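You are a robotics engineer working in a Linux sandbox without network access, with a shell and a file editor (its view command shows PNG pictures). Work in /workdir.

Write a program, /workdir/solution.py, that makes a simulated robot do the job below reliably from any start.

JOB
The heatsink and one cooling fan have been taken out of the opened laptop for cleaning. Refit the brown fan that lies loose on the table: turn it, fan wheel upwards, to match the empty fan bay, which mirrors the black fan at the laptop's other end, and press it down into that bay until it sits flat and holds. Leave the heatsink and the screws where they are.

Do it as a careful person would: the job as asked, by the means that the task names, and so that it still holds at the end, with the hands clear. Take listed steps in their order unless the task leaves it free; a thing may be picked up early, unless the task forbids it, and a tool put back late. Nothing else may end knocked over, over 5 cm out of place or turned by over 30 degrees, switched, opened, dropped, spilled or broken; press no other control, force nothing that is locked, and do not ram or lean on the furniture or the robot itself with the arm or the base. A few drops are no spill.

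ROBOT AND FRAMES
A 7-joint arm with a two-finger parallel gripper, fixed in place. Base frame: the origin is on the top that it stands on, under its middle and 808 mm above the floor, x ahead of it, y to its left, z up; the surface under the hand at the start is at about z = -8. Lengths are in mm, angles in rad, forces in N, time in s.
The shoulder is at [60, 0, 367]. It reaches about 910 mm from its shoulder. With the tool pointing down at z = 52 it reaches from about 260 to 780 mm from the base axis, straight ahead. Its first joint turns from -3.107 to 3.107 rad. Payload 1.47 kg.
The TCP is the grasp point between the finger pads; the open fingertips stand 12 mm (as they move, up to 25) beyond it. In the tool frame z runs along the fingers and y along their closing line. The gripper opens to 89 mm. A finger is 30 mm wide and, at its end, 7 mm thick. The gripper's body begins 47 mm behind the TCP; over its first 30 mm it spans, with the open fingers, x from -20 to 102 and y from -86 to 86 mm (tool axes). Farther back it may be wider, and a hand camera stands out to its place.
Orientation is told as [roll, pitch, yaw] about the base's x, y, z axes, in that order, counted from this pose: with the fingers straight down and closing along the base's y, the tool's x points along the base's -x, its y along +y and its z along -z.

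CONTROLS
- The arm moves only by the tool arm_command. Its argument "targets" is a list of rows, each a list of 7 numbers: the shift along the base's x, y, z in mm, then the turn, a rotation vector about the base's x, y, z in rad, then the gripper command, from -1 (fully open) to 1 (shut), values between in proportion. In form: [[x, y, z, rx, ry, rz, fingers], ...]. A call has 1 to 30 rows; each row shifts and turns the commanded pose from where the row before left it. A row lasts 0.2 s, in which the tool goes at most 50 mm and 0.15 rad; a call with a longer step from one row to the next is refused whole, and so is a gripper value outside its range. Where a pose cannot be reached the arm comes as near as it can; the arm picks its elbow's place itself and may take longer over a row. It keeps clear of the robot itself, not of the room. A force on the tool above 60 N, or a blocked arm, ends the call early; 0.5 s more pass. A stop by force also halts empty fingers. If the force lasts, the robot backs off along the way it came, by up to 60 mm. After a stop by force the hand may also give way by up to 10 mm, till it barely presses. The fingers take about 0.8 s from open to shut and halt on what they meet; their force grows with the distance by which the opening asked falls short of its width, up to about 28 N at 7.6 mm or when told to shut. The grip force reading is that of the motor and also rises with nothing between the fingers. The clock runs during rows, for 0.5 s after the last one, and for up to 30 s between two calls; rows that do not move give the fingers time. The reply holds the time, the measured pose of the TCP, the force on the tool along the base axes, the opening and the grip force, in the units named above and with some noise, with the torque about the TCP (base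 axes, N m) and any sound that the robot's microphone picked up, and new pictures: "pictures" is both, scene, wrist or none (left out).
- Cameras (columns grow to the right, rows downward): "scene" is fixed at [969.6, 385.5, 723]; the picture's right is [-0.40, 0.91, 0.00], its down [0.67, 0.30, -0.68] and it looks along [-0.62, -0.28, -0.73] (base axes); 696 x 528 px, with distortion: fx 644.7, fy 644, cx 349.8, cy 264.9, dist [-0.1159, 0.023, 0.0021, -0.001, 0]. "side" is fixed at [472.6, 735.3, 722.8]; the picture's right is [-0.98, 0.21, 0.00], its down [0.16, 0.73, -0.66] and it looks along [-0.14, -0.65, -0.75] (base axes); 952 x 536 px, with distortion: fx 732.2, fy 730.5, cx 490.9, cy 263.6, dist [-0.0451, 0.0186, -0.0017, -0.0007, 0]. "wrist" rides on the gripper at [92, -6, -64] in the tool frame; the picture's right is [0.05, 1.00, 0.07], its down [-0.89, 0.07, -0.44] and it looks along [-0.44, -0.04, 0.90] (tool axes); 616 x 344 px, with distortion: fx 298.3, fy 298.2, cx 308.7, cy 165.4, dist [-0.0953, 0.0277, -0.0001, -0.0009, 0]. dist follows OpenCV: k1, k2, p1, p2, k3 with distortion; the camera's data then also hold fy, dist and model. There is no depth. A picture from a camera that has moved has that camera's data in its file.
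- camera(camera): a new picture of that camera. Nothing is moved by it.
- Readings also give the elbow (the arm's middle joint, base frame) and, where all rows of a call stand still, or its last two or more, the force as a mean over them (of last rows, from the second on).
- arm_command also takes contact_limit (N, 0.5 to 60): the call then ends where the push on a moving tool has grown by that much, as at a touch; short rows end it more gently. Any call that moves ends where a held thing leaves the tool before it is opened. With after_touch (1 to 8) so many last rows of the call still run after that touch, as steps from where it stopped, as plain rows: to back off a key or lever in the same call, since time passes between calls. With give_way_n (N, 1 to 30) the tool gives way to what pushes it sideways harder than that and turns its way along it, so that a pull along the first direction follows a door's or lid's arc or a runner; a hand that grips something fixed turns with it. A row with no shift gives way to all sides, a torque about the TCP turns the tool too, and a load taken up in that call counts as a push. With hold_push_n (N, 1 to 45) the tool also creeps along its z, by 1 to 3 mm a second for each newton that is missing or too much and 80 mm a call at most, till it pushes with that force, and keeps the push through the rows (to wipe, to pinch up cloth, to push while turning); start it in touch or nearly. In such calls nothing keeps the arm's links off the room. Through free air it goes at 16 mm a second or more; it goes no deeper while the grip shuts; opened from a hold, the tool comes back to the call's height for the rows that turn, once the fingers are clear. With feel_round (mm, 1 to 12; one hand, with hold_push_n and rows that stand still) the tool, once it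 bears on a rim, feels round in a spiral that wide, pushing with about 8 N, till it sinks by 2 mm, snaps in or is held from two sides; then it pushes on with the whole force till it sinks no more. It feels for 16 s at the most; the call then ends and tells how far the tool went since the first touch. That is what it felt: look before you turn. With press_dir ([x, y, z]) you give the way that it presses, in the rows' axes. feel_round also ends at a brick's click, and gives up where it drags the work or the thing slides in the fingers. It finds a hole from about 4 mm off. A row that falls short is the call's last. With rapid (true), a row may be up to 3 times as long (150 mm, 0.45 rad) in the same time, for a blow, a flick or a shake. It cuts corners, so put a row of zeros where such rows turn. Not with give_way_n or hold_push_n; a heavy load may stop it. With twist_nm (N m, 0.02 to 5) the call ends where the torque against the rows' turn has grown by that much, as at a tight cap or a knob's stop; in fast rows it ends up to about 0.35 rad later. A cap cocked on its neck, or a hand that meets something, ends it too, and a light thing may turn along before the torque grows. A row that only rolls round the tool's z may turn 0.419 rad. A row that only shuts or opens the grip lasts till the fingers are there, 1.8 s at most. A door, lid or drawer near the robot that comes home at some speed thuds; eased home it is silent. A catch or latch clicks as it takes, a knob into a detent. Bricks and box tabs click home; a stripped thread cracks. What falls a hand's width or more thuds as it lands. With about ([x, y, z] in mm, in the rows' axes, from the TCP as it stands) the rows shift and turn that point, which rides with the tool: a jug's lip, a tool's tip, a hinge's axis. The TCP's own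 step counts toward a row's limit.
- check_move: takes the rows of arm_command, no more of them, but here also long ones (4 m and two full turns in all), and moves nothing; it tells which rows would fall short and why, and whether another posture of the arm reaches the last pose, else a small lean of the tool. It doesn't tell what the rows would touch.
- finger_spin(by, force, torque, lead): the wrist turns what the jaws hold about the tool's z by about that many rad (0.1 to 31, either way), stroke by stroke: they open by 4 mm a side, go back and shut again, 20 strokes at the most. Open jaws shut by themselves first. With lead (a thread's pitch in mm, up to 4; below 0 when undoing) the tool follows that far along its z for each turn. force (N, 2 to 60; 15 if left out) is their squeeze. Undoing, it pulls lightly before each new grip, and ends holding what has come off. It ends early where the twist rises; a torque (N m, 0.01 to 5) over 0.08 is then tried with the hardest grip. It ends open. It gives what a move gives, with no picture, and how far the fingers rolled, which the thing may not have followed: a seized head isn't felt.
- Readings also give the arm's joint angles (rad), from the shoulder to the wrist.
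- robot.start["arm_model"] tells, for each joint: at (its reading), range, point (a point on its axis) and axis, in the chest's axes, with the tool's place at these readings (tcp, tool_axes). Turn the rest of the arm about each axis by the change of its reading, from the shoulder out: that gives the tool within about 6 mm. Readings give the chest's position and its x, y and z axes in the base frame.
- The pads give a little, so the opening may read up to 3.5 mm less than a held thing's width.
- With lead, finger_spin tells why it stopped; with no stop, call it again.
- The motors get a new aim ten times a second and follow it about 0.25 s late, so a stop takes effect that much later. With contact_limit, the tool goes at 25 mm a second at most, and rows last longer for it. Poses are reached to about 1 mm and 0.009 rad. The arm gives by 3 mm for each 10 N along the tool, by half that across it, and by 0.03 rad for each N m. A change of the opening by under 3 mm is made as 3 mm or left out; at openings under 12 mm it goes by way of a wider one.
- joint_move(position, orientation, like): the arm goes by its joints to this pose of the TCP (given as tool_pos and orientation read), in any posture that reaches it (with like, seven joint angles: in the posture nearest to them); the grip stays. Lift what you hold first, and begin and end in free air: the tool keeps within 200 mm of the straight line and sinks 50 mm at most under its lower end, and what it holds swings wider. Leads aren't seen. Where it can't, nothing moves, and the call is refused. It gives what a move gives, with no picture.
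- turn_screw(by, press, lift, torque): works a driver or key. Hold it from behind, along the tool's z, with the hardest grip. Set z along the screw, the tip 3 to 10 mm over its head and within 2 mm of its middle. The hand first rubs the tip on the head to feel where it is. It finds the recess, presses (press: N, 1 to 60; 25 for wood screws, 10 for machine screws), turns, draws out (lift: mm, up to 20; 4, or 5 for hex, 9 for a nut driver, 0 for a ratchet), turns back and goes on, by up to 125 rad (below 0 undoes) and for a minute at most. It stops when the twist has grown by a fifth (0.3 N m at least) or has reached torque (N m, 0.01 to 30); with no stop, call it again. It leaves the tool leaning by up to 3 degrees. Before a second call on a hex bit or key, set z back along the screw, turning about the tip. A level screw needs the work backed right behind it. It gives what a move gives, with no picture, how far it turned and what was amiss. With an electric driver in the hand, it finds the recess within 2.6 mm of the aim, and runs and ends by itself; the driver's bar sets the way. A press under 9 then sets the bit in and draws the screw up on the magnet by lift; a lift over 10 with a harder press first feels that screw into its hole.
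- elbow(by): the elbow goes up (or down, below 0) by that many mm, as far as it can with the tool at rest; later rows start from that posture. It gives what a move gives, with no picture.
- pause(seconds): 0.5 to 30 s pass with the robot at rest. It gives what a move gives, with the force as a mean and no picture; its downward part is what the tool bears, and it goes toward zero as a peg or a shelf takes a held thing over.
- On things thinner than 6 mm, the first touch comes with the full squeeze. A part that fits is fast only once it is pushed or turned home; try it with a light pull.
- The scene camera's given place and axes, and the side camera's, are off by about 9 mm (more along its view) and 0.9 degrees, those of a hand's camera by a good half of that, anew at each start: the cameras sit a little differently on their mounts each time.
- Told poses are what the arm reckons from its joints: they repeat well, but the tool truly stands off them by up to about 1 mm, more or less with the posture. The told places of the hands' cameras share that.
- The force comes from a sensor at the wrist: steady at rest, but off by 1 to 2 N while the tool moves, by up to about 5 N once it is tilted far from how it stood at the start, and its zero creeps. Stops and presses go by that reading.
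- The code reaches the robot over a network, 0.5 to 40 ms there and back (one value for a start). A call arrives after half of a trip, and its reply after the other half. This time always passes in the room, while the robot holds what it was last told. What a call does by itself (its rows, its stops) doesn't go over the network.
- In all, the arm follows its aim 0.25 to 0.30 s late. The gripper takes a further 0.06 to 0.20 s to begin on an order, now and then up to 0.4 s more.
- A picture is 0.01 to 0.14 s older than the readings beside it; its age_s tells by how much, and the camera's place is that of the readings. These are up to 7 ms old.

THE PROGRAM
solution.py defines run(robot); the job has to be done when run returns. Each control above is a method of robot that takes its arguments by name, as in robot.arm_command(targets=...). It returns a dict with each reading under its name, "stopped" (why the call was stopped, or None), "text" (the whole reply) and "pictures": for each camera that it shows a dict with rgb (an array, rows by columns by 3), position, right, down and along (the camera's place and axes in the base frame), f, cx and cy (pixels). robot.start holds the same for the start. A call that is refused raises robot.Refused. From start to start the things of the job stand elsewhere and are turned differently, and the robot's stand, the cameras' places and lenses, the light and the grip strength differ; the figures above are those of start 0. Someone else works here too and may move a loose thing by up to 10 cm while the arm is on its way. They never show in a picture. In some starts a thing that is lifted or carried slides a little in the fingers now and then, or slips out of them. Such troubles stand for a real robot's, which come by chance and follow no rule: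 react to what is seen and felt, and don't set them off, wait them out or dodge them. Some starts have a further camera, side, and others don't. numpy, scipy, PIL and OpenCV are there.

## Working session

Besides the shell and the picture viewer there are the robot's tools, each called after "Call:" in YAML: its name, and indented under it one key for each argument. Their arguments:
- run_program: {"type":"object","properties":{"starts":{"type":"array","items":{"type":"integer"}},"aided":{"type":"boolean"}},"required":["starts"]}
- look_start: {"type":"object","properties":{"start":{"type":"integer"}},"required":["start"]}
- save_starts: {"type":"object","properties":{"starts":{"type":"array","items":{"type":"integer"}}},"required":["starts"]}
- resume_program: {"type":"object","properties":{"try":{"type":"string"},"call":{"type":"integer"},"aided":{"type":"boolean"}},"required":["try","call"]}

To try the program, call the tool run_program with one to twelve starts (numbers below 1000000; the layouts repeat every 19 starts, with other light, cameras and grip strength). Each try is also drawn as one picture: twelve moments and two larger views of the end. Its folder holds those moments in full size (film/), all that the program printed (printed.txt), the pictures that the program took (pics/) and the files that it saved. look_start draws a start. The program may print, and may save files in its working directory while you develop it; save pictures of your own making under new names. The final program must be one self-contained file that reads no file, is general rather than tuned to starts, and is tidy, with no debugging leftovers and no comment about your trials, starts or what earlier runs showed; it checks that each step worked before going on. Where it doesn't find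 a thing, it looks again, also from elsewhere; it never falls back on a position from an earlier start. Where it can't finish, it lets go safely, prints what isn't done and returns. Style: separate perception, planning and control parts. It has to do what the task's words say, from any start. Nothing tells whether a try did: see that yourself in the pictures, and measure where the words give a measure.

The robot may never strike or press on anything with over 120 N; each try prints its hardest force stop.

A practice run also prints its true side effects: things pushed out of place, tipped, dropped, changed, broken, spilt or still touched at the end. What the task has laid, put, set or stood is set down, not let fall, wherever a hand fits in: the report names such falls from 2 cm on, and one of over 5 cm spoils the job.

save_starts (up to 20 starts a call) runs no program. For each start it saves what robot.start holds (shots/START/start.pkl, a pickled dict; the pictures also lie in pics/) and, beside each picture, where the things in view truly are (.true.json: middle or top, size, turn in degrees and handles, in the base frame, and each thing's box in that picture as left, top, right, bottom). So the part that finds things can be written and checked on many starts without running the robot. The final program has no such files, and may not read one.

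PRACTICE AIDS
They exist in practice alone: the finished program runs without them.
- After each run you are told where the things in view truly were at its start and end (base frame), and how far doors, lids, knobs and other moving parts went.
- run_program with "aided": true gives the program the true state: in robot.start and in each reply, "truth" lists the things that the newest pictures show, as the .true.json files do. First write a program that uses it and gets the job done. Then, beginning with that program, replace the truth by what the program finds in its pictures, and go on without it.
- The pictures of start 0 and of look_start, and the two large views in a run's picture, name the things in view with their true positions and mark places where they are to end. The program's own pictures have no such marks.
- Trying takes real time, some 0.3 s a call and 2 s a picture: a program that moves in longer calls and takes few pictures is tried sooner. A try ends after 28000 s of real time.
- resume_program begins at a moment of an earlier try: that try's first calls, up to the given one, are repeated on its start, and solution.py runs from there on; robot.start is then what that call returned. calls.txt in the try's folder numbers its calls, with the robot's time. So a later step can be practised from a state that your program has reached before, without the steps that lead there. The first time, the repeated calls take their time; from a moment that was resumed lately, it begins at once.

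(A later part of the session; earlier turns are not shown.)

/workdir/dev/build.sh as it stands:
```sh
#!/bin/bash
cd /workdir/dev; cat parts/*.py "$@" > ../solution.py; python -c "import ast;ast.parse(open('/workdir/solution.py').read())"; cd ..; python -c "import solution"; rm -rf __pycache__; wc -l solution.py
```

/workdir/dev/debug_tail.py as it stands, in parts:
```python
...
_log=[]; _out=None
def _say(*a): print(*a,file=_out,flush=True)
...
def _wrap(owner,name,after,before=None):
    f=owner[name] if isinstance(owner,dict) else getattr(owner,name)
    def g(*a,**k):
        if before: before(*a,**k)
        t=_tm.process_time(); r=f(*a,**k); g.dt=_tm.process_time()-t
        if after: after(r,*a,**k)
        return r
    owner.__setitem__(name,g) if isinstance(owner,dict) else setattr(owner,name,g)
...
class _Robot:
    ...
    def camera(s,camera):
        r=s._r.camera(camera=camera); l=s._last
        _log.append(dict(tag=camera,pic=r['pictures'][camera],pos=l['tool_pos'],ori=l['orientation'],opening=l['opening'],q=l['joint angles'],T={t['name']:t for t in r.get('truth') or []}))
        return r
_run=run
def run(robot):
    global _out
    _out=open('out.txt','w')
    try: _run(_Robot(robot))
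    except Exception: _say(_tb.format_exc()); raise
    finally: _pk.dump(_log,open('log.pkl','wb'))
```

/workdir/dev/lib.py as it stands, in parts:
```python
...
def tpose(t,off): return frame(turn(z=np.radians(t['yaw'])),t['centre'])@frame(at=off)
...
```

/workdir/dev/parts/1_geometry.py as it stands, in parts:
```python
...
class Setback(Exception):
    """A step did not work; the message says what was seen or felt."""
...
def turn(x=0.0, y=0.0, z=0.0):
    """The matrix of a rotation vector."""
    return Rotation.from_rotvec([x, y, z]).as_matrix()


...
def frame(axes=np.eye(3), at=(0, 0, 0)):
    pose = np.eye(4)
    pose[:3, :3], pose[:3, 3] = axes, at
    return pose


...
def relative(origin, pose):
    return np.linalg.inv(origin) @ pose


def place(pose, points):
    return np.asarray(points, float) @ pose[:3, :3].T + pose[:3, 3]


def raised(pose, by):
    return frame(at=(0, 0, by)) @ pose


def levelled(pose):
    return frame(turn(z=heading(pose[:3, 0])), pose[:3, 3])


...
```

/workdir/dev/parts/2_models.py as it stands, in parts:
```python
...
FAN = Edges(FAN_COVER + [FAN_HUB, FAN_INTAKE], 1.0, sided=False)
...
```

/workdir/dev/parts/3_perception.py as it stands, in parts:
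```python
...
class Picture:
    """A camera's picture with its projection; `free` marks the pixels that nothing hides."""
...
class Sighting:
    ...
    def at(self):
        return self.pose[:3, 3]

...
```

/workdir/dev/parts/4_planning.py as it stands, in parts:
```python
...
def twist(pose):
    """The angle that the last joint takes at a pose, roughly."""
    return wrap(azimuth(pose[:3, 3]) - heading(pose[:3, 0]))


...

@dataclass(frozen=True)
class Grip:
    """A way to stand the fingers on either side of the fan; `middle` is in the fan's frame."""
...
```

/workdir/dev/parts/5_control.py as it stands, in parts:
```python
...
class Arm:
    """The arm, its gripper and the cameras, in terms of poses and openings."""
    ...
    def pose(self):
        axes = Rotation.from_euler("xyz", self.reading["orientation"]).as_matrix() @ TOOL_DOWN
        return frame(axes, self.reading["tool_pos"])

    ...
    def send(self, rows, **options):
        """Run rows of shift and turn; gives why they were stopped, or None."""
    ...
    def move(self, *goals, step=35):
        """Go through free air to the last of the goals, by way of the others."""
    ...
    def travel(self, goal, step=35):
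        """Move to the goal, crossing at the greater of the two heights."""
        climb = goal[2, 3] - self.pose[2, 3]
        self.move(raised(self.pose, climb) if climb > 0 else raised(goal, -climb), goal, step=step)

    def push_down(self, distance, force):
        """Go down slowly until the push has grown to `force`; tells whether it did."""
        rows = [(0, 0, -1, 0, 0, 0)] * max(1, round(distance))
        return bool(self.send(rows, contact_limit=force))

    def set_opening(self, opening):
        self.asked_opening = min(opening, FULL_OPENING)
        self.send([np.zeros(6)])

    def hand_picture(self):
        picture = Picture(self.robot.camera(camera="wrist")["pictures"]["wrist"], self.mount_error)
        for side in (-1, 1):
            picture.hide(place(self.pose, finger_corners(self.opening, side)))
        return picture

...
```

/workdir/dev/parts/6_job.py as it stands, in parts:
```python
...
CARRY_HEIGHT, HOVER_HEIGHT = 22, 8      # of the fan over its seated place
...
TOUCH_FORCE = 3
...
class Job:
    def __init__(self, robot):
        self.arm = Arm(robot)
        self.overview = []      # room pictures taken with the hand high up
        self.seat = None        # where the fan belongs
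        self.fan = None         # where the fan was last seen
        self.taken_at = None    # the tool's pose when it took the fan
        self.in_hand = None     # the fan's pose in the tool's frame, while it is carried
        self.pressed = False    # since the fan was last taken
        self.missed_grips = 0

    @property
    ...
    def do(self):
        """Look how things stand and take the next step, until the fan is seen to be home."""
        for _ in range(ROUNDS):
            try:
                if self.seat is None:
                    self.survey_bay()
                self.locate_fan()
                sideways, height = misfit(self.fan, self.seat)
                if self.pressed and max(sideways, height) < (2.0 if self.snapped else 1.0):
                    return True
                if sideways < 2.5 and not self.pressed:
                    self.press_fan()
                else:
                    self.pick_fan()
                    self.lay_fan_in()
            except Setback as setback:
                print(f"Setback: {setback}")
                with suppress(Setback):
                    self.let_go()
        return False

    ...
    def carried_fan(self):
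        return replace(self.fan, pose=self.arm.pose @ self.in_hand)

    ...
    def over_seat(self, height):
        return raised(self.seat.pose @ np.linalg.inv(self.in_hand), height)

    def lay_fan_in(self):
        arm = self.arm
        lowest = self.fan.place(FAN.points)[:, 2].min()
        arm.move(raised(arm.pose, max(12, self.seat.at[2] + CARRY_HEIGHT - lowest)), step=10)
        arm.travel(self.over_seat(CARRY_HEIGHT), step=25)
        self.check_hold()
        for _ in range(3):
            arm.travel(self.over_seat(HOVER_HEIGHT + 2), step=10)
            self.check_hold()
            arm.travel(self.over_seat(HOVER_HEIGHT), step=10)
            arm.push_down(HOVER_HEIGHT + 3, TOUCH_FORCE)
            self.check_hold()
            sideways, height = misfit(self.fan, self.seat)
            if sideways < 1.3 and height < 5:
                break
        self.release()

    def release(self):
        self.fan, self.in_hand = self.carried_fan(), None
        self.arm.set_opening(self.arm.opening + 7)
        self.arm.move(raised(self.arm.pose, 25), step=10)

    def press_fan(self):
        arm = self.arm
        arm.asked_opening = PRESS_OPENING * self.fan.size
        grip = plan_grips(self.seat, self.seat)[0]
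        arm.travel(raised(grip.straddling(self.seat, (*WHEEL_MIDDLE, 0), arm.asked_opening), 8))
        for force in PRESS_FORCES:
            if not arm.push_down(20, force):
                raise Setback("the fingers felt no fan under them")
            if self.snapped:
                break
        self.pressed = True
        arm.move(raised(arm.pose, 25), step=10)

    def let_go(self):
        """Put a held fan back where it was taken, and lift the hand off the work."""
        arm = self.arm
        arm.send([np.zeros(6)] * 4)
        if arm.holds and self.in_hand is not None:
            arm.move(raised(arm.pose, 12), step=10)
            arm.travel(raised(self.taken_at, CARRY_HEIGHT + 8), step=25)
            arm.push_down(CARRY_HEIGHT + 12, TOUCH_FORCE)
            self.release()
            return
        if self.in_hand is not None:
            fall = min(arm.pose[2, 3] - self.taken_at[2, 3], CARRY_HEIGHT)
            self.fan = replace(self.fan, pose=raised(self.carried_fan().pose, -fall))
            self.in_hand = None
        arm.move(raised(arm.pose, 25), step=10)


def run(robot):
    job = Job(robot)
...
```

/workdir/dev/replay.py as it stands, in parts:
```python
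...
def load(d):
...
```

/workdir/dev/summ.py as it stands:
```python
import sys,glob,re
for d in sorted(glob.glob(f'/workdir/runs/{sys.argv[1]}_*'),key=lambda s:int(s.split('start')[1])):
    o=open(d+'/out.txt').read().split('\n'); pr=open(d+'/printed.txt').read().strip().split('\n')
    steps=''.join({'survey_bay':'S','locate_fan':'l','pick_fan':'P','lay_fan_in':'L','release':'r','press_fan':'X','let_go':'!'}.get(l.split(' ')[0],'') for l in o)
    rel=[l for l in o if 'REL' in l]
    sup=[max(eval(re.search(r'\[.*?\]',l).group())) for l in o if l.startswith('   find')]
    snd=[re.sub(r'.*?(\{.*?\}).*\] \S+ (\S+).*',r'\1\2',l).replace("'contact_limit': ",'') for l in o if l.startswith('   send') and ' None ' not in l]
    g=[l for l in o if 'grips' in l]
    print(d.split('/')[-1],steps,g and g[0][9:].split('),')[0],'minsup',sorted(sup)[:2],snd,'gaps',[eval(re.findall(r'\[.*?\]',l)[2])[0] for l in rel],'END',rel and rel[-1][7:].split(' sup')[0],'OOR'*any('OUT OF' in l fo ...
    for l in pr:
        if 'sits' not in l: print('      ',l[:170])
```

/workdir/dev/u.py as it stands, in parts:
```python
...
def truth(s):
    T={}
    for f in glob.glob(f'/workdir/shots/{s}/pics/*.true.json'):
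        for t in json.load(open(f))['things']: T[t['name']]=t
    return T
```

Call:
run_program:
  starts: [1,32,27]
  aided: true

```text
start 1: the program ran to its end; ended at 240 s after 145 calls; force stops 0; side effects: none; picture: runs/014_start1/film.png
truly, at the start (base frame, mm): opened laptop middle [535.0, 124.0, 6.0], turned -136.0 degrees; brown cooling fan middle [367.0, 338.0, -2.0], turned -133.0 degrees; left fan wheel middle [378.0, 332.0, -2.0], turned to 0.0 degrees (shut 0.0, open 360.0); blue precision screwdriver middle [428.0, 236.0, 6.0], turned -42.0 degrees; teal ssd middle [456.0, 201.0, 7.0], turned -136.0 degrees; memory shield middle [506.0, 199.0, 7.0], turned -136.0 degrees; black cooling fan middle [440.0, 67.0, 6.0], turned -136.0 degrees; right fan wheel middle [441.0, 57.0, 6.0], turned to -0.0 degrees (shut 0.0, open 360.0); plastic pry card middle [285.0, 22.0, -4.0], turned -80.0 degrees; red antenna lead middle [421.0, 40.0, 10.0], turned to -0.0 degrees (shut 0.0, open 150.0); laptop lid middle [535.0, 124.0, -2.0], turned to -0.0 degrees (shut 0.0, open 135.0); usb board connector latch middle [488.0, 58.0, 7.0], turned to -0.0 degrees (shut 0.0, open 90.0); keyboard connector latch middle [536.0, 103.0, 7.0], turned to -0.0 degrees (shut 0.0, open 90.0); backlight ribbon cable middle [526.0, 77.0, 5.0], turned to -0.0 degrees (shut 0.0, open 50.0); sensor ribbon cable middle [518.0, 69.0, 5.0], turned to -0.0 degrees (shut 0.0, open 50.0); usb board ribbon cable middle [499.0, 45.0, 4.0], turned to -0.0 degrees (shut 0.0, open 50.0)
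truly, at the end (base frame, mm): opened laptop middle [536.0, 125.0, 6.0], turned -136.0 degrees; brown cooling fan middle [603.0, 225.0, 6.0], turned -136.0 degrees; left fan wheel middle [613.0, 219.0, 6.0], turned to -4.0 degrees (shut 0.0, open 360.0); audio board connector latch middle [606.0, 170.0, 7.0], turned to -0.0 degrees (shut 0.0, open 90.0); audio board ribbon cable middle [614.0, 163.0, 5.0], turned to -0.0 degrees (shut 0.0, open 50.0); memory shield middle [508.0, 200.0, 7.0], turned -136.0 degrees; touchpad connector latch middle [564.0, 130.0, 7.0], turned to -0.0 degrees (shut 0.0, open 90.0); touchpad ribbon cable middle [580.0, 113.0, 4.0], turned to -0.0 degrees (shut 0.0, open 50.0); laptop power button middle [600.0, 318.0, 7.0], slid to -0.0 (shut 0.0, open 1.0); white antenna lead middle [660.0, 280.0, 0.0], turned to 0.0 degrees (shut 0.0, open 150.0); laptop lid middle [537.0, 124.0, -2.0], turned to -0.0 degrees (shut 0.0, open 135.0); keyboard connector latch middle [537.0, 104.0, 7.0], turned to -0.0 degrees (shut 0.0, open 90.0); teal ssd middle [458.0, 202.0, 7.0], turned -136.0 degrees; keyboard ribbon cable middle [553.0, 86.0, 4.0], turned to -0.0 degrees (shut 0.0, open 50.0); backlight connector latch middle [519.0, 86.0, 7.0], turned to -0.0 degrees (shut 0.0, open 90.0); backlight ribbon cable middle [527.0, 78.0, 5.0], turned to -0.0 degrees (shut 0.0, open 50.0)
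truly, parts that move: left fan wheel turns from 0 (shut) to 360 (open) degrees: 0 at the start, -4.5 to 0 on the way, -4 at the end; right fan wheel turns from 0 (shut) to 360 (open) degrees: -0 at the start, -0 to -0 on the way, -0 at the end; red antenna lead turns from 0 (shut) to 150 (open) degrees: -0 at the start, -0 to -0 on the way, -0 at the end; laptop lid turns from 0 (shut) to 135 (open) degrees: -0 at the start, -0 to -0 on the way, -0 at the end; usb board connector latch turns from 0 (shut) to 90 (open) degrees: -0 at the start, -0 to -0 on the way, -0 at the end; keyboard connector latch turns from 0 (shut) to 90 (open) degrees: -0 at the start, -0 to -0 on the way, -0 at the end; backlight ribbon cable turns from 0 (shut) to 50 (open) degrees: -0 at the start, -0 to -0 on the way, -0 at the end; sensor ribbon cable turns from 0 (shut) to 50 (open) degrees: -0 at the start, -0 to -0 on the way, -0 at the end
Setback: rehearsed drop 0.33
Setback: rehearsed drop 0.39
Setback: rehearsed drop 0.50
Setback: rehearsed drop 0.58
Setback: rehearsed drop 0.74
Setback: rehearsed drop 0.94
The brown fan has snapped into its bay and sits flat.

start 32: the program ran to its end; ended at 242 s after 152 calls; force stops 0; side effects: none; picture: runs/014_start32/film.png
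truly, at the start (base frame, mm): opened laptop middle [394.0, 337.0, 8.0], turned 6.0 degrees; memory shield middle [371.0, 261.0, 9.0], turned 6.0 degrees; audio board connector latch middle [311.0, 344.0, 8.0], turned to -0.0 degrees (shut 0.0, open 90.0); teal ssd middle [409.0, 229.0, 8.0], turned 6.0 degrees; audio board ribbon cable middle [309.0, 354.0, 6.0], turned to -0.0 degrees (shut 0.0, open 50.0); keyboard connector latch middle [406.0, 355.0, 8.0], turned to -0.0 degrees (shut 0.0, open 90.0); laptop lid middle [394.0, 338.0, -1.0], turned to -0.0 degrees (shut 0.0, open 135.0); blue precision screwdriver middle [398.0, 190.0, 7.0], turned 95.0 degrees; touchpad ribbon cable middle [366.0, 374.0, 5.0], turned to -0.0 degrees (shut 0.0, open 50.0); keyboard ribbon cable middle [403.0, 378.0, 5.0], turned to -0.0 degrees (shut 0.0, open 50.0); white antenna lead middle [202.0, 289.0, 1.0], turned to 0.0 degrees (shut 0.0, open 150.0); backlight ribbon cable middle [430.0, 369.0, 6.0], turned to -0.0 degrees (shut 0.0, open 50.0); sensor ribbon cable middle [440.0, 371.0, 6.0], turned to -0.0 degrees (shut 0.0, open 50.0); usb board connector latch middle [471.0, 362.0, 8.0], turned to -0.0 degrees (shut 0.0, open 90.0); usb board ribbon cable middle [470.0, 378.0, 6.0], turned to -0.0 degrees (shut 0.0, open 50.0); black cooling fan middle [504.0, 325.0, 7.0], turned 6.0 degrees
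truly, at the end (base frame, mm): opened laptop middle [394.0, 337.0, 8.0], turned 6.0 degrees; brown cooling fan middle [280.0, 298.0, 7.0], turned 7.0 degrees; left fan wheel middle [276.0, 309.0, 7.0], turned to 1.4 degrees (shut 0.0, open 360.0); white antenna lead middle [202.0, 289.0, 1.0], turned to 0.0 degrees (shut 0.0, open 150.0); audio board connector latch middle [311.0, 344.0, 8.0], turned to -0.0 degrees (shut 0.0, open 90.0); audio board ribbon cable middle [308.0, 355.0, 6.0], turned to -0.0 degrees (shut 0.0, open 50.0); memory shield middle [371.0, 261.0, 9.0], turned 6.0 degrees; touchpad ribbon cable middle [366.0, 374.0, 5.0], turned to -0.0 degrees (shut 0.0, open 50.0); teal ssd middle [409.0, 229.0, 8.0], turned 6.0 degrees; laptop lid middle [394.0, 338.0, -1.0], turned to -0.0 degrees (shut 0.0, open 135.0); keyboard connector latch middle [406.0, 355.0, 8.0], turned to -0.0 degrees (shut 0.0, open 90.0); red screwdriver middle [161.0, 351.0, 3.0], turned -168.0 degrees; keyboard ribbon cable middle [403.0, 378.0, 5.0], turned to -0.0 degrees (shut 0.0, open 50.0); ssd screw middle [449.0, 233.0, 9.0], turned 6.0 degrees; backlight ribbon cable middle [430.0, 369.0, 6.0], turned to -0.0 degrees (shut 0.0, open 50.0); blue precision screwdriver middle [398.0, 171.0, 7.0], turned -104.0 degrees
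truly, parts that move: audio board connector latch turns from 0 (shut) to 90 (open) degrees: -0 at the start, -0 to -0 on the way, -0 at the end; audio board ribbon cable turns from 0 (shut) to 50 (open) degrees: -0 at the start, -0 to -0 on the way, -0 at the end; keyboard connector latch turns from 0 (shut) to 90 (open) degrees: -0 at the start, -0 to -0 on the way, -0 at the end; laptop lid turns from 0 (shut) to 135 (open) degrees: -0 at the start, -0 to -0 on the way, -0 at the end; touchpad ribbon cable turns from 0 (shut) to 50 (open) degrees: -0 at the start, -0 to -0 on the way, -0 at the end; keyboard ribbon cable turns from 0 (shut) to 50 (open) degrees: -0 at the start, -0 to -0 on the way, -0 at the end; white antenna lead turns from 0 (shut) to 150 (open) degrees: 0 at the start, 0 to 0 on the way, 0 at the end; backlight ribbon cable turns from 0 (shut) to 50 (open) degrees: -0 at the start, -0 to -0 on the way, -0 at the end
Setback: rehearsed drop 0.29
Setback: rehearsed drop 0.42
Setback: a move ended early: stopped in row 6: the held thing left the tool; the commanded pose is now the measured one
Setback: rehearsed drop 0.66
Setback: rehearsed drop 0.76
Setback: rehearsed drop 0.90
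Setback: a move ended early: stopped in row 5: the held thing left the tool; the commanded pose is now the measured one
The brown fan has snapped into its bay and sits flat.

start 27: the program ran to its end; ended at 218 s after 145 calls; force stops 0; side effects: none; picture: runs/014_start27/film.png
truly, at the start (base frame, mm): opened laptop middle [334.0, 640.0, 4.0], turned -93.0 degrees; screw dish middle [177.0, 274.0, 1.0], turned -91.0 degrees; plastic pry card middle [184.0, 431.0, -7.0], turned -67.0 degrees; syringe cap middle [145.0, 181.0, -4.0], turned -95.0 degrees; thermal paste syringe middle [179.0, 178.0, -3.0], turned -95.0 degrees; foam swab middle [164.0, 137.0, -6.0], turned -91.0 degrees; syringe plunger middle [235.0, 172.0, -2.0], slid to 0.0 (shut 0.0, open 30.0); foam swab middle [176.0, 115.0, -6.0], turned -98.0 degrees; blue precision screwdriver middle [190.0, 662.0, 3.0], turned -5.0 degrees; foam swab middle [178.0, 83.0, -6.0], turned -112.0 degrees; red antenna lead middle [310.0, 501.0, 8.0], turned to -0.0 degrees (shut 0.0, open 150.0); black cooling fan middle [305.0, 534.0, 4.0], turned -93.0 degrees; foam swab middle [167.0, 53.0, -6.0], turned -117.0 degrees; right fan wheel middle [313.0, 527.0, 4.0], turned to -0.0 degrees (shut 0.0, open 360.0); teal ssd middle [225.0, 642.0, 5.0], turned -93.0 degrees; brown cooling fan middle [80.0, 707.0, -5.0], turned -95.0 degrees
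truly, at the end (base frame, mm): opened laptop middle [335.0, 640.0, 4.0], turned -93.0 degrees; audio board connector latch middle [354.0, 721.0, 4.0], turned to -0.0 degrees (shut 0.0, open 90.0); memory shield middle [263.0, 675.0, 5.0], turned -93.0 degrees; brown cooling fan middle [314.0, 759.0, 4.0], turned -93.0 degrees; left fan wheel middle [326.0, 761.0, 4.0], turned to 3.3 degrees (shut 0.0, open 360.0); touchpad connector latch middle [352.0, 663.0, 4.0], turned to -0.0 degrees (shut 0.0, open 90.0); audio board ribbon cable middle [365.0, 722.0, 2.0], turned to -0.0 degrees (shut 0.0, open 50.0); touchpad ribbon cable middle [375.0, 662.0, 2.0], turned to 0.0 degrees (shut 0.0, open 50.0); laptop lid middle [336.0, 640.0, -5.0], turned to -0.0 degrees (shut 0.0, open 135.0); keyboard connector latch middle [350.0, 626.0, 4.0], turned to -0.0 degrees (shut 0.0, open 90.0); teal ssd middle [225.0, 642.0, 5.0], turned -93.0 degrees; keyboard ribbon cable middle [374.0, 624.0, 2.0], turned to 0.0 degrees (shut 0.0, open 50.0); backlight connector latch middle [350.0, 600.0, 4.0], turned to -0.0 degrees (shut 0.0, open 90.0); backlight ribbon cable middle [361.0, 600.0, 2.0], turned to -0.0 degrees (shut 0.0, open 50.0); sensor connector latch middle [349.0, 589.0, 4.0], turned to -0.0 degrees (shut 0.0, open 90.0); sensor ribbon cable middle [361.0, 589.0, 2.0], turned to -0.0 degrees (shut 0.0, open 50.0)
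truly, parts that move: syringe plunger slides from 0 (shut) to 30 (open) mm: 0 at the start, 0 to 0 on the way, 0 at the end; red antenna lead turns from 0 (shut) to 150 (open) degrees: -0 at the start, -0 to -0 on the way, -0 at the end; right fan wheel turns from 0 (shut) to 360 (open) degrees: -0 at the start, -0 to -0 on the way, -0 at the end; audio board ribbon cable turns from 0 (shut) to 50 (open) degrees: -0 at the start, -0 to -0 on the way, -0 at the end; laptop lid turns from 0 (shut) to 135 (open) degrees: -0 at the start, -0 to -0 on the way, -0 at the end; keyboard connector latch turns from 0 (shut) to 90 (open) degrees: -0 at the start, -0 to -0 on the way, -0 at the end; touchpad ribbon cable turns from 0 (shut) to 50 (open) degrees: -0 at the start, -0 to -0 on the way, 0 at the end; keyboard ribbon cable turns from 0 (shut) to 50 (open) degrees: -0 at the start, -0 to -0 on the way, 0 at the end
Setback: rehearsed drop 0.35
Setback: rehearsed drop 0.42
Setback: rehearsed drop 0.56
Setback: rehearsed drop 0.62
Setback: rehearsed drop 0.74
Setback: rehearsed drop 0.87
The brown fan has snapped into its bay and sits flat.
```

```bash
cd /workdir/dev; python summ.py 014 | grep -v "^   "; grep -h TRUE ../runs/014*/out.txt | awk '{printf "%s ", $NF}'
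```

```text
014_start1 SlP!lP!lP!lP!lP!lP!lPLrlXl [(1.6, 0.0 minsup [0.85, 0.87] ['{6}snap'] gaps [14.39, 1.43, 0.4, 0.59, 0.69, 0.49] END [0.3, 0.11, -0.43] [-0.6, -0.4, 0.3] [0.49, 1.05] 
014_start27 SlP!lP!lP!lP!lP!lP!lPLrlXl [(3.1, 0.56)] minsup [0.91, 0.91] ['{6}snap'] gaps [1.04, 0.69, 0.86, 0.69, 0.42] END [-0.0, 0.15, -0.48] [-0.3, 0.7, -0.3] [0.42, 0.95] 
014_start32 SlP!lP!lP!lP!lP!lP!lPL!lPLrlXl [(1.6, 0.0 minsup [0.72, 0.83] ['{}snap'] gaps [0.86, 0.46, 0.8, 0.29, 0.25] END [-0.05, 0.01, -0.34] [-0.1, 0.5, 0.2] [0.25, 0.64] 
0) 8) 6) 16) 18) 5) 3) 0) 0) 0) 7) 12) 11) 3) 5) 2) 0) 0) 0) 0) 13) 5) 3) 5) 4) 4) 0) 0) 
```

```bash
cd /workdir/dev; cat > moved.py <<'E'
import pickle,sys
for d in sys.argv[1:]:
    L=pickle.load(open(f'/workdir/runs/{d}/log.pkl','rb')); last={}
    for i,l in enumerate(L):
        for n in ('blue precision screwdriver','opened laptop'):
            t=l['T'].get(n)
            if t and last.get(n)!=(t['centre'],t['yaw']):
                if n in last: print(d,i,n,t['centre'],t['yaw'],'opening',l['opening'])
                last[n]=(t['centre'],t['yaw'])
E
python moved.py 014_start32 014_start1 014_start27; tail -n 22 ../runs/014_start32/out.txt | grep -v find | cut -c1-140; grep -h HELD ../runs/014*/out.txt
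```

```text
014_start32 16 blue precision screwdriver [398.0, 180.0, 7.0] 85.0 opening 88.8
014_start32 18 blue precision screwdriver [397.0, 169.0, 7.0] -99.0 opening 69.1
014_start32 19 blue precision screwdriver [396.0, 169.0, 6.0] -107.0 opening 88.8
014_start32 21 blue precision screwdriver [398.0, 171.0, 7.0] -104.0 opening 88.8
014_start1 16 blue precision screwdriver [431.0, 231.0, 4.0] -48.0 opening 88.8
014_start1 18 blue precision screwdriver [431.0, 230.0, 6.0] -49.0 opening 69.1
014_start1 19 blue precision screwdriver [430.0, 227.0, 4.0] -51.0 opening 88.8
014_start1 21 blue precision screwdriver [430.0, 227.0, 6.0] -51.0 opening 69.1
014_start1 22 blue precision screwdriver [430.0, 226.0, 5.0] -52.0 opening 88.8
014_start1 24 blue precision screwdriver [431.0, 226.0, 6.0] -53.0 opening 69.1
014_start1 25 blue precision screwdriver [431.0, 226.0, 5.0] -53.0 opening 88.8
014_start1 27 blue precision screwdriver [431.0, 225.0, 6.0] -55.0 opening 69.1
014_start1 30 opened laptop [535.0, 125.0, 6.0] -136.0 opening 69.1
014_start1 33 opened laptop [536.0, 125.0, 6.0] -136.0 opening 68.9
014_start27 16 blue precision screwdriver [192.0, 660.0, 2.0] -8.0 opening 88.8
014_start27 18 blue precision screwdriver [192.0, 659.0, 3.0] -9.0 opening 82.5
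014_start27 19 blue precision screwdriver [193.0, 659.0, 3.0] -9.0 opening 88.8
014_start27 21 blue precision screwdriver [193.0, 659.0, 3.0] -10.0 opening 82.8
014_start27 24 blue precision screwdriver [194.0, 659.0, 3.0] -11.0 opening 83.2
014_start27 30 opened laptop [335.0, 640.0, 4.0] -93.0 opening 83.5
   send 216.7 {} [286.3, 288.8, 27.9] [0.0, 0.0, -0.4] 69.1 None  
lay_fan_in 216.7
   REL [0.19, 0.7, 22.5] [0.2, 0.5, -0.2] [0.86, 22.92] sup 0.87 0.93
   REL [0.13, -0.37, 9.29] [-0.1, -0.3, -0.1] [0.46, 9.5] sup 0.83 0.93
   send 225.3 {'contact_limit': 3} [279.3, 303.7, 25.3] [0.3, -0.3, -0.2] 69.1 None stopped in row 10: the force on the tool changed b 
   REL [0.56, 0.11, 0.14] [0.2, -0.1, 0.4] [0.8, 0.29] sup 0.86 0.87
release 225.3
   send 226.7 {} [279.2, 303.9, 25.3] [0.1, 0.1, -0.2] 76.0 snap  
locate_fan 228.2
   REL [-0.05, 0.0, -0.36] [-0.1, 0.4, 0.3] [0.29, 0.62] sup 0.96 0.95
   TRUE ([280.0, 298.0, 7.0], 7.0, 0)
press_fan 230.6
   grips [(1.6, 0.0), (0.0, 0.0)]
   send 235.9 {'contact_limit': 6} [275.1, 310.0, 33.8] [-0.4, 0.2, 0.8] 44.5 None stopped in row 10: the force on the tool changed b 
locate_fan 237.4
   REL [-0.05, 0.01, -0.34] [-0.1, 0.5, 0.2] [0.25, 0.64] sup 0.95 0.93
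   TRUE ([280.0, 298.0, 7.0], 7.0, 0)
   HELD [0.46, 0.47, -0.11] [0.5, -0.1, 0.0]
   HELD [0.47, 0.29, 0.02] [-0.0, 0.1, 0.1]
   HELD [0.26, -0.06, 0.2] [0.1, -0.1, -0.1]
   HELD [-0.02, 0.06, -0.1] [-0.1, 0.3, 0.1]
   HELD [0.46, -0.38, -0.14] [0.1, -0.1, 0.1]
   HELD [-0.83, 0.46, 0.02] [-1.0, 0.1, -0.3]
   HELD [-3.8, 0.28, -0.86] [1.0, -0.6, -2.3]
   HELD [-0.89, 1.04, -0.12] [-0.1, -0.8, -0.3]
   HELD [-0.78, 1.34, 0.4] [0.2, -0.5, -0.3]
   HELD [-0.06, 0.97, -0.42] [-0.4, -0.3, -0.2]
   HELD [0.02, 0.58, -0.72] [-0.7, 3.2, -4.0]
   HELD [-0.11, -0.12, 0.1] [0.9, 0.5, -0.7]
   HELD [-0.17, -0.72, -0.0] [0.4, 0.1, -0.6]
   HELD [-0.4, 0.04, 0.03] [0.5, 0.1, -0.2]
   HELD [-0.02, -1.09, 0.45] [-0.2, -0.0, -0.6]
   HELD [-0.23, -0.56, 0.59] [-0.3, -0.0, -0.7]
   HELD [0.09, 0.97, 0.39] [-0.2, -0.1, -0.4]
```

```bash
cd /workdir/dev; python - <<'E'
from lib import *
o=[]
for s in range(19):
    T=truth(s); seat=tpose(T['opened laptop'],[-117.9,-26.3,3]); t=T.get('blue precision screwdriver')
    if t:
        e=place(relative(seat,tpose(t,[0,0,0])),[[-t['size'][0]/2,0,0],[t['size'][0]/2,0,0]]); o.append(e[np.argmin(e[:,0]),:2].round().astype(int).tolist())
print(o)
E
cat > ed.py <<'E'
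def sub(f,*pairs):
    f='/workdir/dev/parts/'+f; s=open(f).read()
    for a,b in pairs:
        assert s.count(a)==1,(s.count(a),a)
        s=s.replace(a,b)
    open(f,'w').write(s)
E
python - <<'E'
from ed import sub
s=open('parts/6_job.py').read()
old=s[s.index('    def let_go(self):'):s.index('def run(robot):')]
sub('6_job.py',(old,'''    def let_go(self):
        """Put a held fan back where it was taken, and lift the hand off the work."""
        arm = self.arm
        if self.in_hand is not None and arm.still_holds():
            with suppress(Setback):
                arm.lift(CARRY_HEIGHT - self.height_over_seat)
                arm.travel(raised(self.taken_at, CARRY_HEIGHT + 8), step=25)
            if arm.still_holds():
                arm.push_down(2 * CARRY_HEIGHT, TOUCH_FORCE)
                self.release()
        if self.in_hand is not None:
            fall = min(arm.pose[2, 3] - self.taken_at[2, 3], CARRY_HEIGHT)
            self.fan = replace(self.fan, pose=raised(self.carried_fan().pose, -fall))
            self.in_hand = None
        arm.lift(25)


'''.replace('CARRY_HEIGHT - self.height_over_seat','12')),
('''        self.arm.set_opening(self.arm.opening + 7)
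        self.arm.move(raised(self.arm.pose, 25), step=10)
''','''        self.arm.set_opening(self.arm.opening + 7)
'''),
('''                break
        self.release()
''','''                break
        self.release()
        arm.lift(25)
'''),
('''        self.pressed = True
        arm.move(raised(arm.pose, 25), step=10)
''','''        else:
            self.silent_presses += 1
        self.pressed = True
        arm.lift(25)
'''),
('''        arm.move(raised(arm.pose, max(12, self.seat.at[2] + CARRY_HEIGHT - lowest)), step=10)
        arm.travel(self.over_seat(CARRY_HEIGHT), step=25)
''','''        arm.lift(max(12, self.seat.at[2] + CARRY_HEIGHT - lowest))
        arm.move(*way_in(arm.pose, self.over_seat(CARRY_HEIGHT), self.seat), step=25)
'''),
('''                if self.pressed and max(sideways, height) < (2.0 if self.snapped else 1.0):
                    return True
''','''                pressed_home = self.pressed and (self.snapped or self.silent_presses > 1)
                if pressed_home and max(sideways, height) < 2:
                    return True
'''),
('''        self.missed_grips = 0
''','''        self.silent_presses = 0
        self.missed_grips = 0
'''))
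sub('5_control.py',('''    def push_down(self''','''    def lift(self, height):
        self.move(raised(self.pose, height), step=10)

    def push_down(self'''),
('''    def hand_picture(self):''','''    def still_holds(self):
        """Whether the fingers hold something after they have had time to shut."""
        self.send([np.zeros(6)] * 4)
        return self.holds

    def hand_picture(self):'''))
sub('4_planning.py',('''@dataclass(frozen=True)
class Grip:''','''def way_in(start, goal, seat):
    """Poses that carry the fan abreast of the bay, and then straight in over the laptop's edge."""
    over = raised(goal, max(0, start[2, 3] - goal[2, 3]))
    across = levelled(seat.pose)[:3, 1]
    return frame(at=(start[:3, 3] - goal[:3, 3]) @ across * across) @ over, over, goal


@dataclass(frozen=True)
class Grip:'''))
E
cat > moves.py <<'E'


# ---------------- rehearsal: displaced fan, shifted seat, no side camera ----------------
ROUNDS=40
_acts=[('put',(90,-45),1.7),('put',(-80,20),3.1),('seat',),('drop',(0,-190)),('drop',(0,-130)),('drop',(0,-95)),('drop',(3,4))]; _from=[]
_lay=Job.lay_fan_in
def _lay2(j):
    if not _acts: return _lay(j)
    a=j.arm; act=_acts.pop(0)
    if not _from: _from.append(j.fan)
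    if act[0]=='seat':
        j.seat=replace(j.seat,pose=j.seat.pose@frame(at=(30,25,0))); return _lay(j)
    a.lift(max(12,j.seat.at[2]+CARRY_HEIGHT-j.fan.place(FAN.points)[:,2].min()))
    if act[0]=='put':
        old=j.fan; g=_from[0].pose@frame(turn(z=act[2]),(*act[1],12))@np.linalg.inv(j.in_hand)
        if abs(twist(g))>2.8: g=g@frame(turn(z=.7))
        a.travel(g,step=25); a.push_down(20,3); j.release(); j.fan=old
    else:
        a.move(*way_in(a.pose,j.seat.pose@frame(at=(*act[1],CARRY_HEIGHT if act[1][1]<0 else 6))@np.linalg.inv(j.in_hand),j.seat),step=25)
        a.set_opening(a.opening+6); a.move(raised(a.pose,15)); a.set_opening(0)
    raise Setback('rehearsed %s'%act[0])
Job.lay_fan_in=_lay2
Arm.room_pictures=lambda s:[Picture(s.robot.camera(camera='scene')['pictures']['scene'])]
def _tr(r,j,*a):
    t=_log[-1]['T'].get('brown cooling fan'); _say('   TRUE',t and (t['centre'],t['yaw'],t['tilt']))
_wrap(Job,'inspect_fan',_tr)
E
./build.sh debug_tail.py; python smoke.py; ./build.sh debug_tail.py moves.py; python smoke.py
```

```text
[[78, -151], [116, -116], [90, -137], [103, -133], [105, -137], [110, -107], [89, -141], [75, -131], [103, -131], [110, -131], [106, -133], [104, -132], [104, -120], [97, -138], [106, -107], [102, -132]]
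895 solution.py
The brown fan has snapped into its bay and sits flat.
921 solution.py
Setback: rehearsed put
(out of pictures)
```

Call:
run_program:
  starts: [51,3,28]
  aided: true

```text
start 51: the program ran to its end; ended at 321 s after 174 calls; force stops 0; side effects: none; picture: runs/015_start51/film.png
truly, at the start (base frame, mm): opened laptop middle [394.0, 337.0, 8.0], turned 6.0 degrees; laptop power button middle [225.0, 222.0, 8.0], slid to -0.0 (shut 0.0, open 1.0); white antenna lead middle [202.0, 289.0, 1.0], turned to 0.0 degrees (shut 0.0, open 150.0); memory shield middle [371.0, 261.0, 9.0], turned 6.0 degrees; audio board ribbon cable middle [309.0, 354.0, 6.0], turned to -0.0 degrees (shut 0.0, open 50.0); teal ssd middle [409.0, 229.0, 8.0], turned 6.0 degrees; touchpad ribbon cable middle [366.0, 374.0, 5.0], turned to -0.0 degrees (shut 0.0, open 50.0); laptop lid middle [394.0, 338.0, -1.0], turned to -0.0 degrees (shut 0.0, open 135.0); blue precision screwdriver middle [398.0, 190.0, 7.0], turned 95.0 degrees; red screwdriver middle [161.0, 351.0, 3.0], turned -168.0 degrees; keyboard connector latch middle [406.0, 355.0, 8.0], turned to -0.0 degrees (shut 0.0, open 90.0); keyboard ribbon cable middle [403.0, 378.0, 5.0], turned to -0.0 degrees (shut 0.0, open 50.0); left fan wheel middle [369.0, 85.0, -1.0], turned to 0.0 degrees (shut 0.0, open 360.0); backlight ribbon cable middle [430.0, 369.0, 6.0], turned to -0.0 degrees (shut 0.0, open 50.0); brown cooling fan middle [372.0, 73.0, -1.0], turned 4.0 degrees; sensor ribbon cable middle [440.0, 371.0, 6.0], turned to -0.0 degrees (shut 0.0, open 50.0)
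truly, at the end (base frame, mm): opened laptop middle [394.0, 337.0, 8.0], turned 6.0 degrees; brown cooling fan middle [280.0, 298.0, 7.0], turned 6.0 degrees; left fan wheel middle [276.0, 309.0, 7.0], turned to -31.9 degrees (shut 0.0, open 360.0); white antenna lead middle [202.0, 289.0, 1.0], turned to 0.0 degrees (shut 0.0, open 150.0); audio board connector latch middle [311.0, 344.0, 8.0], turned to -0.0 degrees (shut 0.0, open 90.0); audio board ribbon cable middle [309.0, 354.0, 6.0], turned to -0.0 degrees (shut 0.0, open 50.0); memory shield middle [371.0, 261.0, 9.0], turned 6.0 degrees; touchpad ribbon cable middle [366.0, 374.0, 5.0], turned to -0.0 degrees (shut 0.0, open 50.0); red screwdriver middle [161.0, 351.0, 3.0], turned -168.0 degrees; laptop lid middle [394.0, 338.0, -1.0], turned to -0.0 degrees (shut 0.0, open 135.0); teal ssd middle [410.0, 229.0, 8.0], turned 6.0 degrees; keyboard connector latch middle [406.0, 355.0, 8.0], turned to -0.0 degrees (shut 0.0, open 90.0); keyboard ribbon cable middle [404.0, 378.0, 5.0], turned to 0.0 degrees (shut 0.0, open 50.0); blue precision screwdriver middle [398.0, 193.0, 7.0], turned 87.0 degrees; ssd screw middle [449.0, 233.0, 9.0], turned 6.0 degrees; backlight ribbon cable middle [430.0, 369.0, 6.0], turned to -0.0 degrees (shut 0.0, open 50.0)
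truly, parts that move: laptop power button slides from 0 (shut) to 1 (open) mm: -0 at the start, -0 to -0 on the way, -0 at the end; white antenna lead turns from 0 (shut) to 150 (open) degrees: 0 at the start, 0 to 0 on the way, 0 at the end; audio board ribbon cable turns from 0 (shut) to 50 (open) degrees: -0 at the start, -0 to -0 on the way, -0 at the end; touchpad ribbon cable turns from 0 (shut) to 50 (open) degrees: -0 at the start, -0 to -0 on the way, -0 at the end; laptop lid turns from 0 (shut) to 135 (open) degrees: -0 at the start, -0 to -0 on the way, -0 at the end; keyboard connector latch turns from 0 (shut) to 90 (open) degrees: -0 at the start, -0 to -0 on the way, -0 at the end; keyboard ribbon cable turns from 0 (shut) to 50 (open) degrees: -0 at the start, -0 to -0 on the way, 0 at the end; left fan wheel turns from 0 (shut) to 360 (open) degrees: 0 at the start, -31.9 to 0.1 on the way, -31.9 at the end
Setback: rehearsed put
Setback: rehearsed put
Setback: the bay is not seen where it was
Setback: rehearsed drop
Setback: rehearsed drop
Setback: rehearsed drop
Setback: a move ended early: stopped in row 4: the held thing left the tool; the commanded pose is now the measured one
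The brown fan has snapped into its bay and sits flat.

start 3: the program ran to its end; ended at 271 s after 156 calls; force stops 0; side effects: none; picture: runs/015_start3/film.png
truly, at the start (base frame, mm): opened laptop middle [572.0, 205.0, 4.0], turned -130.0 degrees; brown cooling fan middle [407.0, 413.0, -4.0], turned -132.0 degrees; left fan wheel middle [418.0, 407.0, -4.0], turned to 0.0 degrees (shut 0.0, open 360.0); blue precision screwdriver middle [469.0, 311.0, 3.0], turned -41.0 degrees; teal ssd middle [486.0, 272.0, 5.0], turned -130.0 degrees; memory shield middle [535.0, 275.0, 5.0], turned -130.0 degrees; laptop power button middle [613.0, 405.0, 5.0], slid to -0.0 (shut 0.0, open 1.0); plastic pry card middle [328.0, 136.0, -7.0], turned -148.0 degrees; black cooling fan middle [485.0, 137.0, 4.0], turned -130.0 degrees; laptop lid middle [573.0, 204.0, -4.0], turned to -0.0 degrees (shut 0.0, open 135.0); right fan wheel middle [487.0, 127.0, 4.0], turned to -0.0 degrees (shut 0.0, open 360.0); keyboard connector latch middle [576.0, 184.0, 4.0], turned to -0.0 degrees (shut 0.0, open 90.0); red antenna lead middle [470.0, 107.0, 8.0], turned to -0.0 degrees (shut 0.0, open 150.0); backlight ribbon cable middle [569.0, 157.0, 2.0], turned to -0.0 degrees (shut 0.0, open 50.0); sensor ribbon cable middle [563.0, 148.0, 2.0], turned to -0.0 degrees (shut 0.0, open 50.0); audio board ribbon cable middle [646.0, 252.0, 2.0], turned to -0.0 degrees (shut 0.0, open 50.0)
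truly, at the end (base frame, mm): opened laptop middle [572.0, 205.0, 4.0], turned -130.0 degrees; brown cooling fan middle [627.0, 312.0, 4.0], turned -130.0 degrees; left fan wheel middle [638.0, 307.0, 4.0], turned to -3.5 degrees (shut 0.0, open 360.0); audio board connector latch middle [636.0, 258.0, 4.0], turned to -0.0 degrees (shut 0.0, open 90.0); memory shield middle [535.0, 276.0, 5.0], turned -130.0 degrees; audio board ribbon cable middle [646.0, 252.0, 2.0], turned to -0.0 degrees (shut 0.0, open 50.0); touchpad connector latch middle [600.0, 213.0, 4.0], turned to -0.0 degrees (shut 0.0, open 90.0); touchpad ribbon cable middle [618.0, 198.0, 2.0], turned to -0.0 degrees (shut 0.0, open 50.0); laptop lid middle [573.0, 204.0, -4.0], turned to -0.0 degrees (shut 0.0, open 135.0); keyboard connector latch middle [576.0, 184.0, 4.0], turned to -0.0 degrees (shut 0.0, open 90.0); teal ssd middle [486.0, 272.0, 5.0], turned -130.0 degrees; laptop power button middle [613.0, 405.0, 5.0], slid to -0.0 (shut 0.0, open 1.0); keyboard ribbon cable middle [594.0, 169.0, 2.0], turned to -0.0 degrees (shut 0.0, open 50.0); white antenna lead middle [677.0, 373.0, -2.0], turned to 0.0 degrees (shut 0.0, open 150.0); backlight ribbon cable middle [569.0, 157.0, 2.0], turned to 0.0 degrees (shut 0.0, open 50.0); sensor ribbon cable middle [563.0, 148.0, 2.0], turned to -0.0 degrees (shut 0.0, open 50.0)
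truly, parts that move: left fan wheel turns from 0 (shut) to 360 (open) degrees: 0 at the start, -8.8 to 0.3 on the way, -3.5 at the end; laptop power button slides from 0 (shut) to 1 (open) mm: -0 at the start, -0 to -0 on the way, -0 at the end; laptop lid turns from 0 (shut) to 135 (open) degrees: -0 at the start, -0 to -0 on the way, -0 at the end; right fan wheel turns from 0 (shut) to 360 (open) degrees: -0 at the start, -0 to -0 on the way, -0 at the end; keyboard connector latch turns from 0 (shut) to 90 (open) degrees: -0 at the start, -0 to -0 on the way, -0 at the end; red antenna lead turns from 0 (shut) to 150 (open) degrees: -0 at the start, -0 to -0 on the way, -0 at the end; backlight ribbon cable turns from 0 (shut) to 50 (open) degrees: -0 at the start, -0 to -0 on the way, 0 at the end; sensor ribbon cable turns from 0 (shut) to 50 (open) degrees: -0 at the start, -0 to -0 on the way, -0 at the end
Setback: a move ended early: stopped in row 14: the held thing left the tool; the commanded pose is now the measured one
Setback: a move ended early: stopped in row 6: the held thing left the tool; the commanded pose is now the measured one
Setback: the bay is not seen where it was
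Setback: a move ended early: stopped in row 7: the held thing left the tool; the commanded pose is now the measured one
Setback: a move ended early: stopped in row 12: the held thing left the tool; the commanded pose is now the measured one
Setback: rehearsed drop
Setback: a move ended early: stopped in row 4: the held thing left the tool; the commanded pose is now the measured one
The brown fan has snapped into its bay and sits flat.

start 28: the program ran to its end; ended at 265 s after 159 calls; force stops 0; side effects: none; picture: runs/015_start28/film.png
truly, at the start (base frame, mm): opened laptop middle [271.0, 585.0, 6.0], turned -91.0 degrees; plastic pry card middle [207.0, 325.0, -5.0], turned 117.0 degrees; screw dish middle [163.0, 233.0, 3.0], turned -66.0 degrees; red antenna lead middle [252.0, 445.0, 10.0], turned to -0.0 degrees (shut 0.0, open 150.0); black cooling fan middle [246.0, 478.0, 6.0], turned -91.0 degrees; right fan wheel middle [254.0, 471.0, 6.0], turned to -0.0 degrees (shut 0.0, open 360.0); steel tweezers middle [351.0, 324.0, -1.0], turned -76.0 degrees; tweezers leg middle [341.0, 315.0, -1.0], turned to -0.0 degrees (shut 0.0, open 3.0); nylon spudger middle [354.0, 256.0, -3.0], turned 88.0 degrees; usb board connector latch middle [286.0, 505.0, 6.0], turned to -0.0 degrees (shut 0.0, open 90.0); usb board ribbon cable middle [303.0, 504.0, 4.0], turned to -0.0 degrees (shut 0.0, open 50.0); black ssd middle [333.0, 186.0, -4.0], turned -98.0 degrees; thermal paste syringe middle [164.0, 117.0, -1.0], turned -89.0 degrees; syringe plunger middle [220.0, 118.0, 0.0], slid to 0.0 (shut 0.0, open 30.0); sensor ribbon cable middle [299.0, 535.0, 4.0], turned to -0.0 degrees (shut 0.0, open 50.0); backlight ribbon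 cable middle [299.0, 545.0, 4.0], turned to -0.0 degrees (shut 0.0, open 50.0)
truly, at the end (base frame, mm): opened laptop middle [271.0, 585.0, 6.0], turned -91.0 degrees; memory shield middle [198.0, 617.0, 7.0], turned -91.0 degrees; brown cooling fan middle [246.0, 703.0, 6.0], turned -91.0 degrees; left fan wheel middle [258.0, 706.0, 6.0], turned to 0.6 degrees (shut 0.0, open 360.0); audio board connector latch middle [288.0, 666.0, 6.0], turned to -0.0 degrees (shut 0.0, open 90.0); touchpad connector latch middle [288.0, 609.0, 6.0], turned to -0.0 degrees (shut 0.0, open 90.0); audio board ribbon cable middle [299.0, 668.0, 4.0], turned to -0.0 degrees (shut 0.0, open 50.0); teal ssd middle [162.0, 583.0, 7.0], turned -91.0 degrees; laptop lid middle [272.0, 585.0, -3.0], turned to -0.0 degrees (shut 0.0, open 135.0); touchpad ribbon cable middle [311.0, 608.0, 4.0], turned to -0.0 degrees (shut 0.0, open 50.0); keyboard connector latch middle [287.0, 571.0, 6.0], turned to -0.0 degrees (shut 0.0, open 90.0); keyboard ribbon cable middle [311.0, 570.0, 4.0], turned to -0.0 degrees (shut 0.0, open 50.0); backlight connector latch middle [288.0, 545.0, 6.0], turned to -0.0 degrees (shut 0.0, open 90.0); ssd screw middle [161.0, 543.0, 7.0], turned -91.0 degrees; backlight ribbon cable middle [299.0, 545.0, 4.0], turned to -0.0 degrees (shut 0.0, open 50.0); sensor connector latch middle [287.0, 535.0, 6.0], turned to -0.0 degrees (shut 0.0, open 90.0)
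truly, parts that move: red antenna lead turns from 0 (shut) to 150 (open) degrees: -0 at the start, -0 to -0 on the way, -0 at the end; right fan wheel turns from 0 (shut) to 360 (open) degrees: -0 at the start, -0 to -0 on the way, 0 at the end; tweezers leg turns from 0 (shut) to 3 (open) degrees: -0 at the start, -0 to -0 on the way, -0 at the end; usb board connector latch turns from 0 (shut) to 90 (open) degrees: -0 at the start, -0 to -0 on the way, -0 at the end; usb board ribbon cable turns from 0 (shut) to 50 (open) degrees: -0 at the start, -0 to -0 on the way, -0 at the end; syringe plunger slides from 0 (shut) to 30 (open) mm: 0 at the start, 0 to 0 on the way, 0 at the end; sensor ribbon cable turns from 0 (shut) to 50 (open) degrees: -0 at the start, -0 to -0 on the way, -0 at the end; backlight ribbon cable turns from 0 (shut) to 50 (open) degrees: -0 at the start, -0 to -0 on the way, -0 at the end
Setback: a move ended early: stopped in row 6: the held thing left the tool; the commanded pose is now the measured one
Setback: a move ended early: stopped in row 6: the held thing left the tool; the commanded pose is now the measured one
Setback: a move ended early: stopped in row 14: the held thing left the tool; the commanded pose is now the measured one
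Setback: a move ended early: stopped in row 5: the held thing left the tool; the commanded pose is now the measured one
Setback: rehearsed drop
Setback: rehearsed drop
Setback: rehearsed drop
Setback: the bay is not seen where it was
The brown fan has snapped into its bay and sits flat.
```

```bash
cd /workdir/dev; python summ.py 015 | grep -v "^   "; grep -h TRUE ../runs/015*/out.txt | awk '{printf "%s ", $NF}'; echo; python moved.py 015_start51 015_start3 015_start28
```

```text
015_start3 SlP!lP!lPL!rSlP!lP!lP!lP!lPLrlXl [(1.6, 0.0 minsup [0.82, 0.88] ['{6}snap'] gaps [1.32, 0.39, 0.64, 0.79, 0.4] END [0.22, 0.0, -1.06] [-0.3, -0.4, 0.1] [0.4, 1.47] 
015_start28 SlP!lP!lPL!lP!lP!lP!lP!l!SlPLrlXl [(3.1, 0.35)] minsup [0.71, 0.73] ['{6}snap'] gaps [8.12, 0.36, 0.66, 0.49, 0.3] END [0.05, 0.12, -0.6] [-0.0, 0.1, -0.1] [0.3, 0.65] 
015_start51 SlPr!lPr!lPL!rSlP!lP!lP!lP!lPLrlXl [(1.6, 0.0 minsup [0.01, 0.02] ['{6}snap'] gaps [4.87, 0.53, 0.54, 0.5, 0.31] END [-0.02, 0.13, 0.01] [-0.2, 0.5, -0.1] [0.31, 0.45] 
0) 0) 0) 2) 2) 6) 2) 5) 0) 0) 0) 0) 0) 0) 0) 0) 5) 5) 0) 0) 0) 0) 0) 0) 0) 0) 0) 14) 5) 13) 0) 0) 
015_start51 35 blue precision screwdriver [398.0, 193.0, 7.0] 88.0 opening 88.9
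015_start51 37 blue precision screwdriver [398.0, 193.0, 7.0] 87.0 opening 88.9
015_start28 23 blue precision screwdriver [119.0, 599.0, 5.0] 2.0 opening 88.8
```

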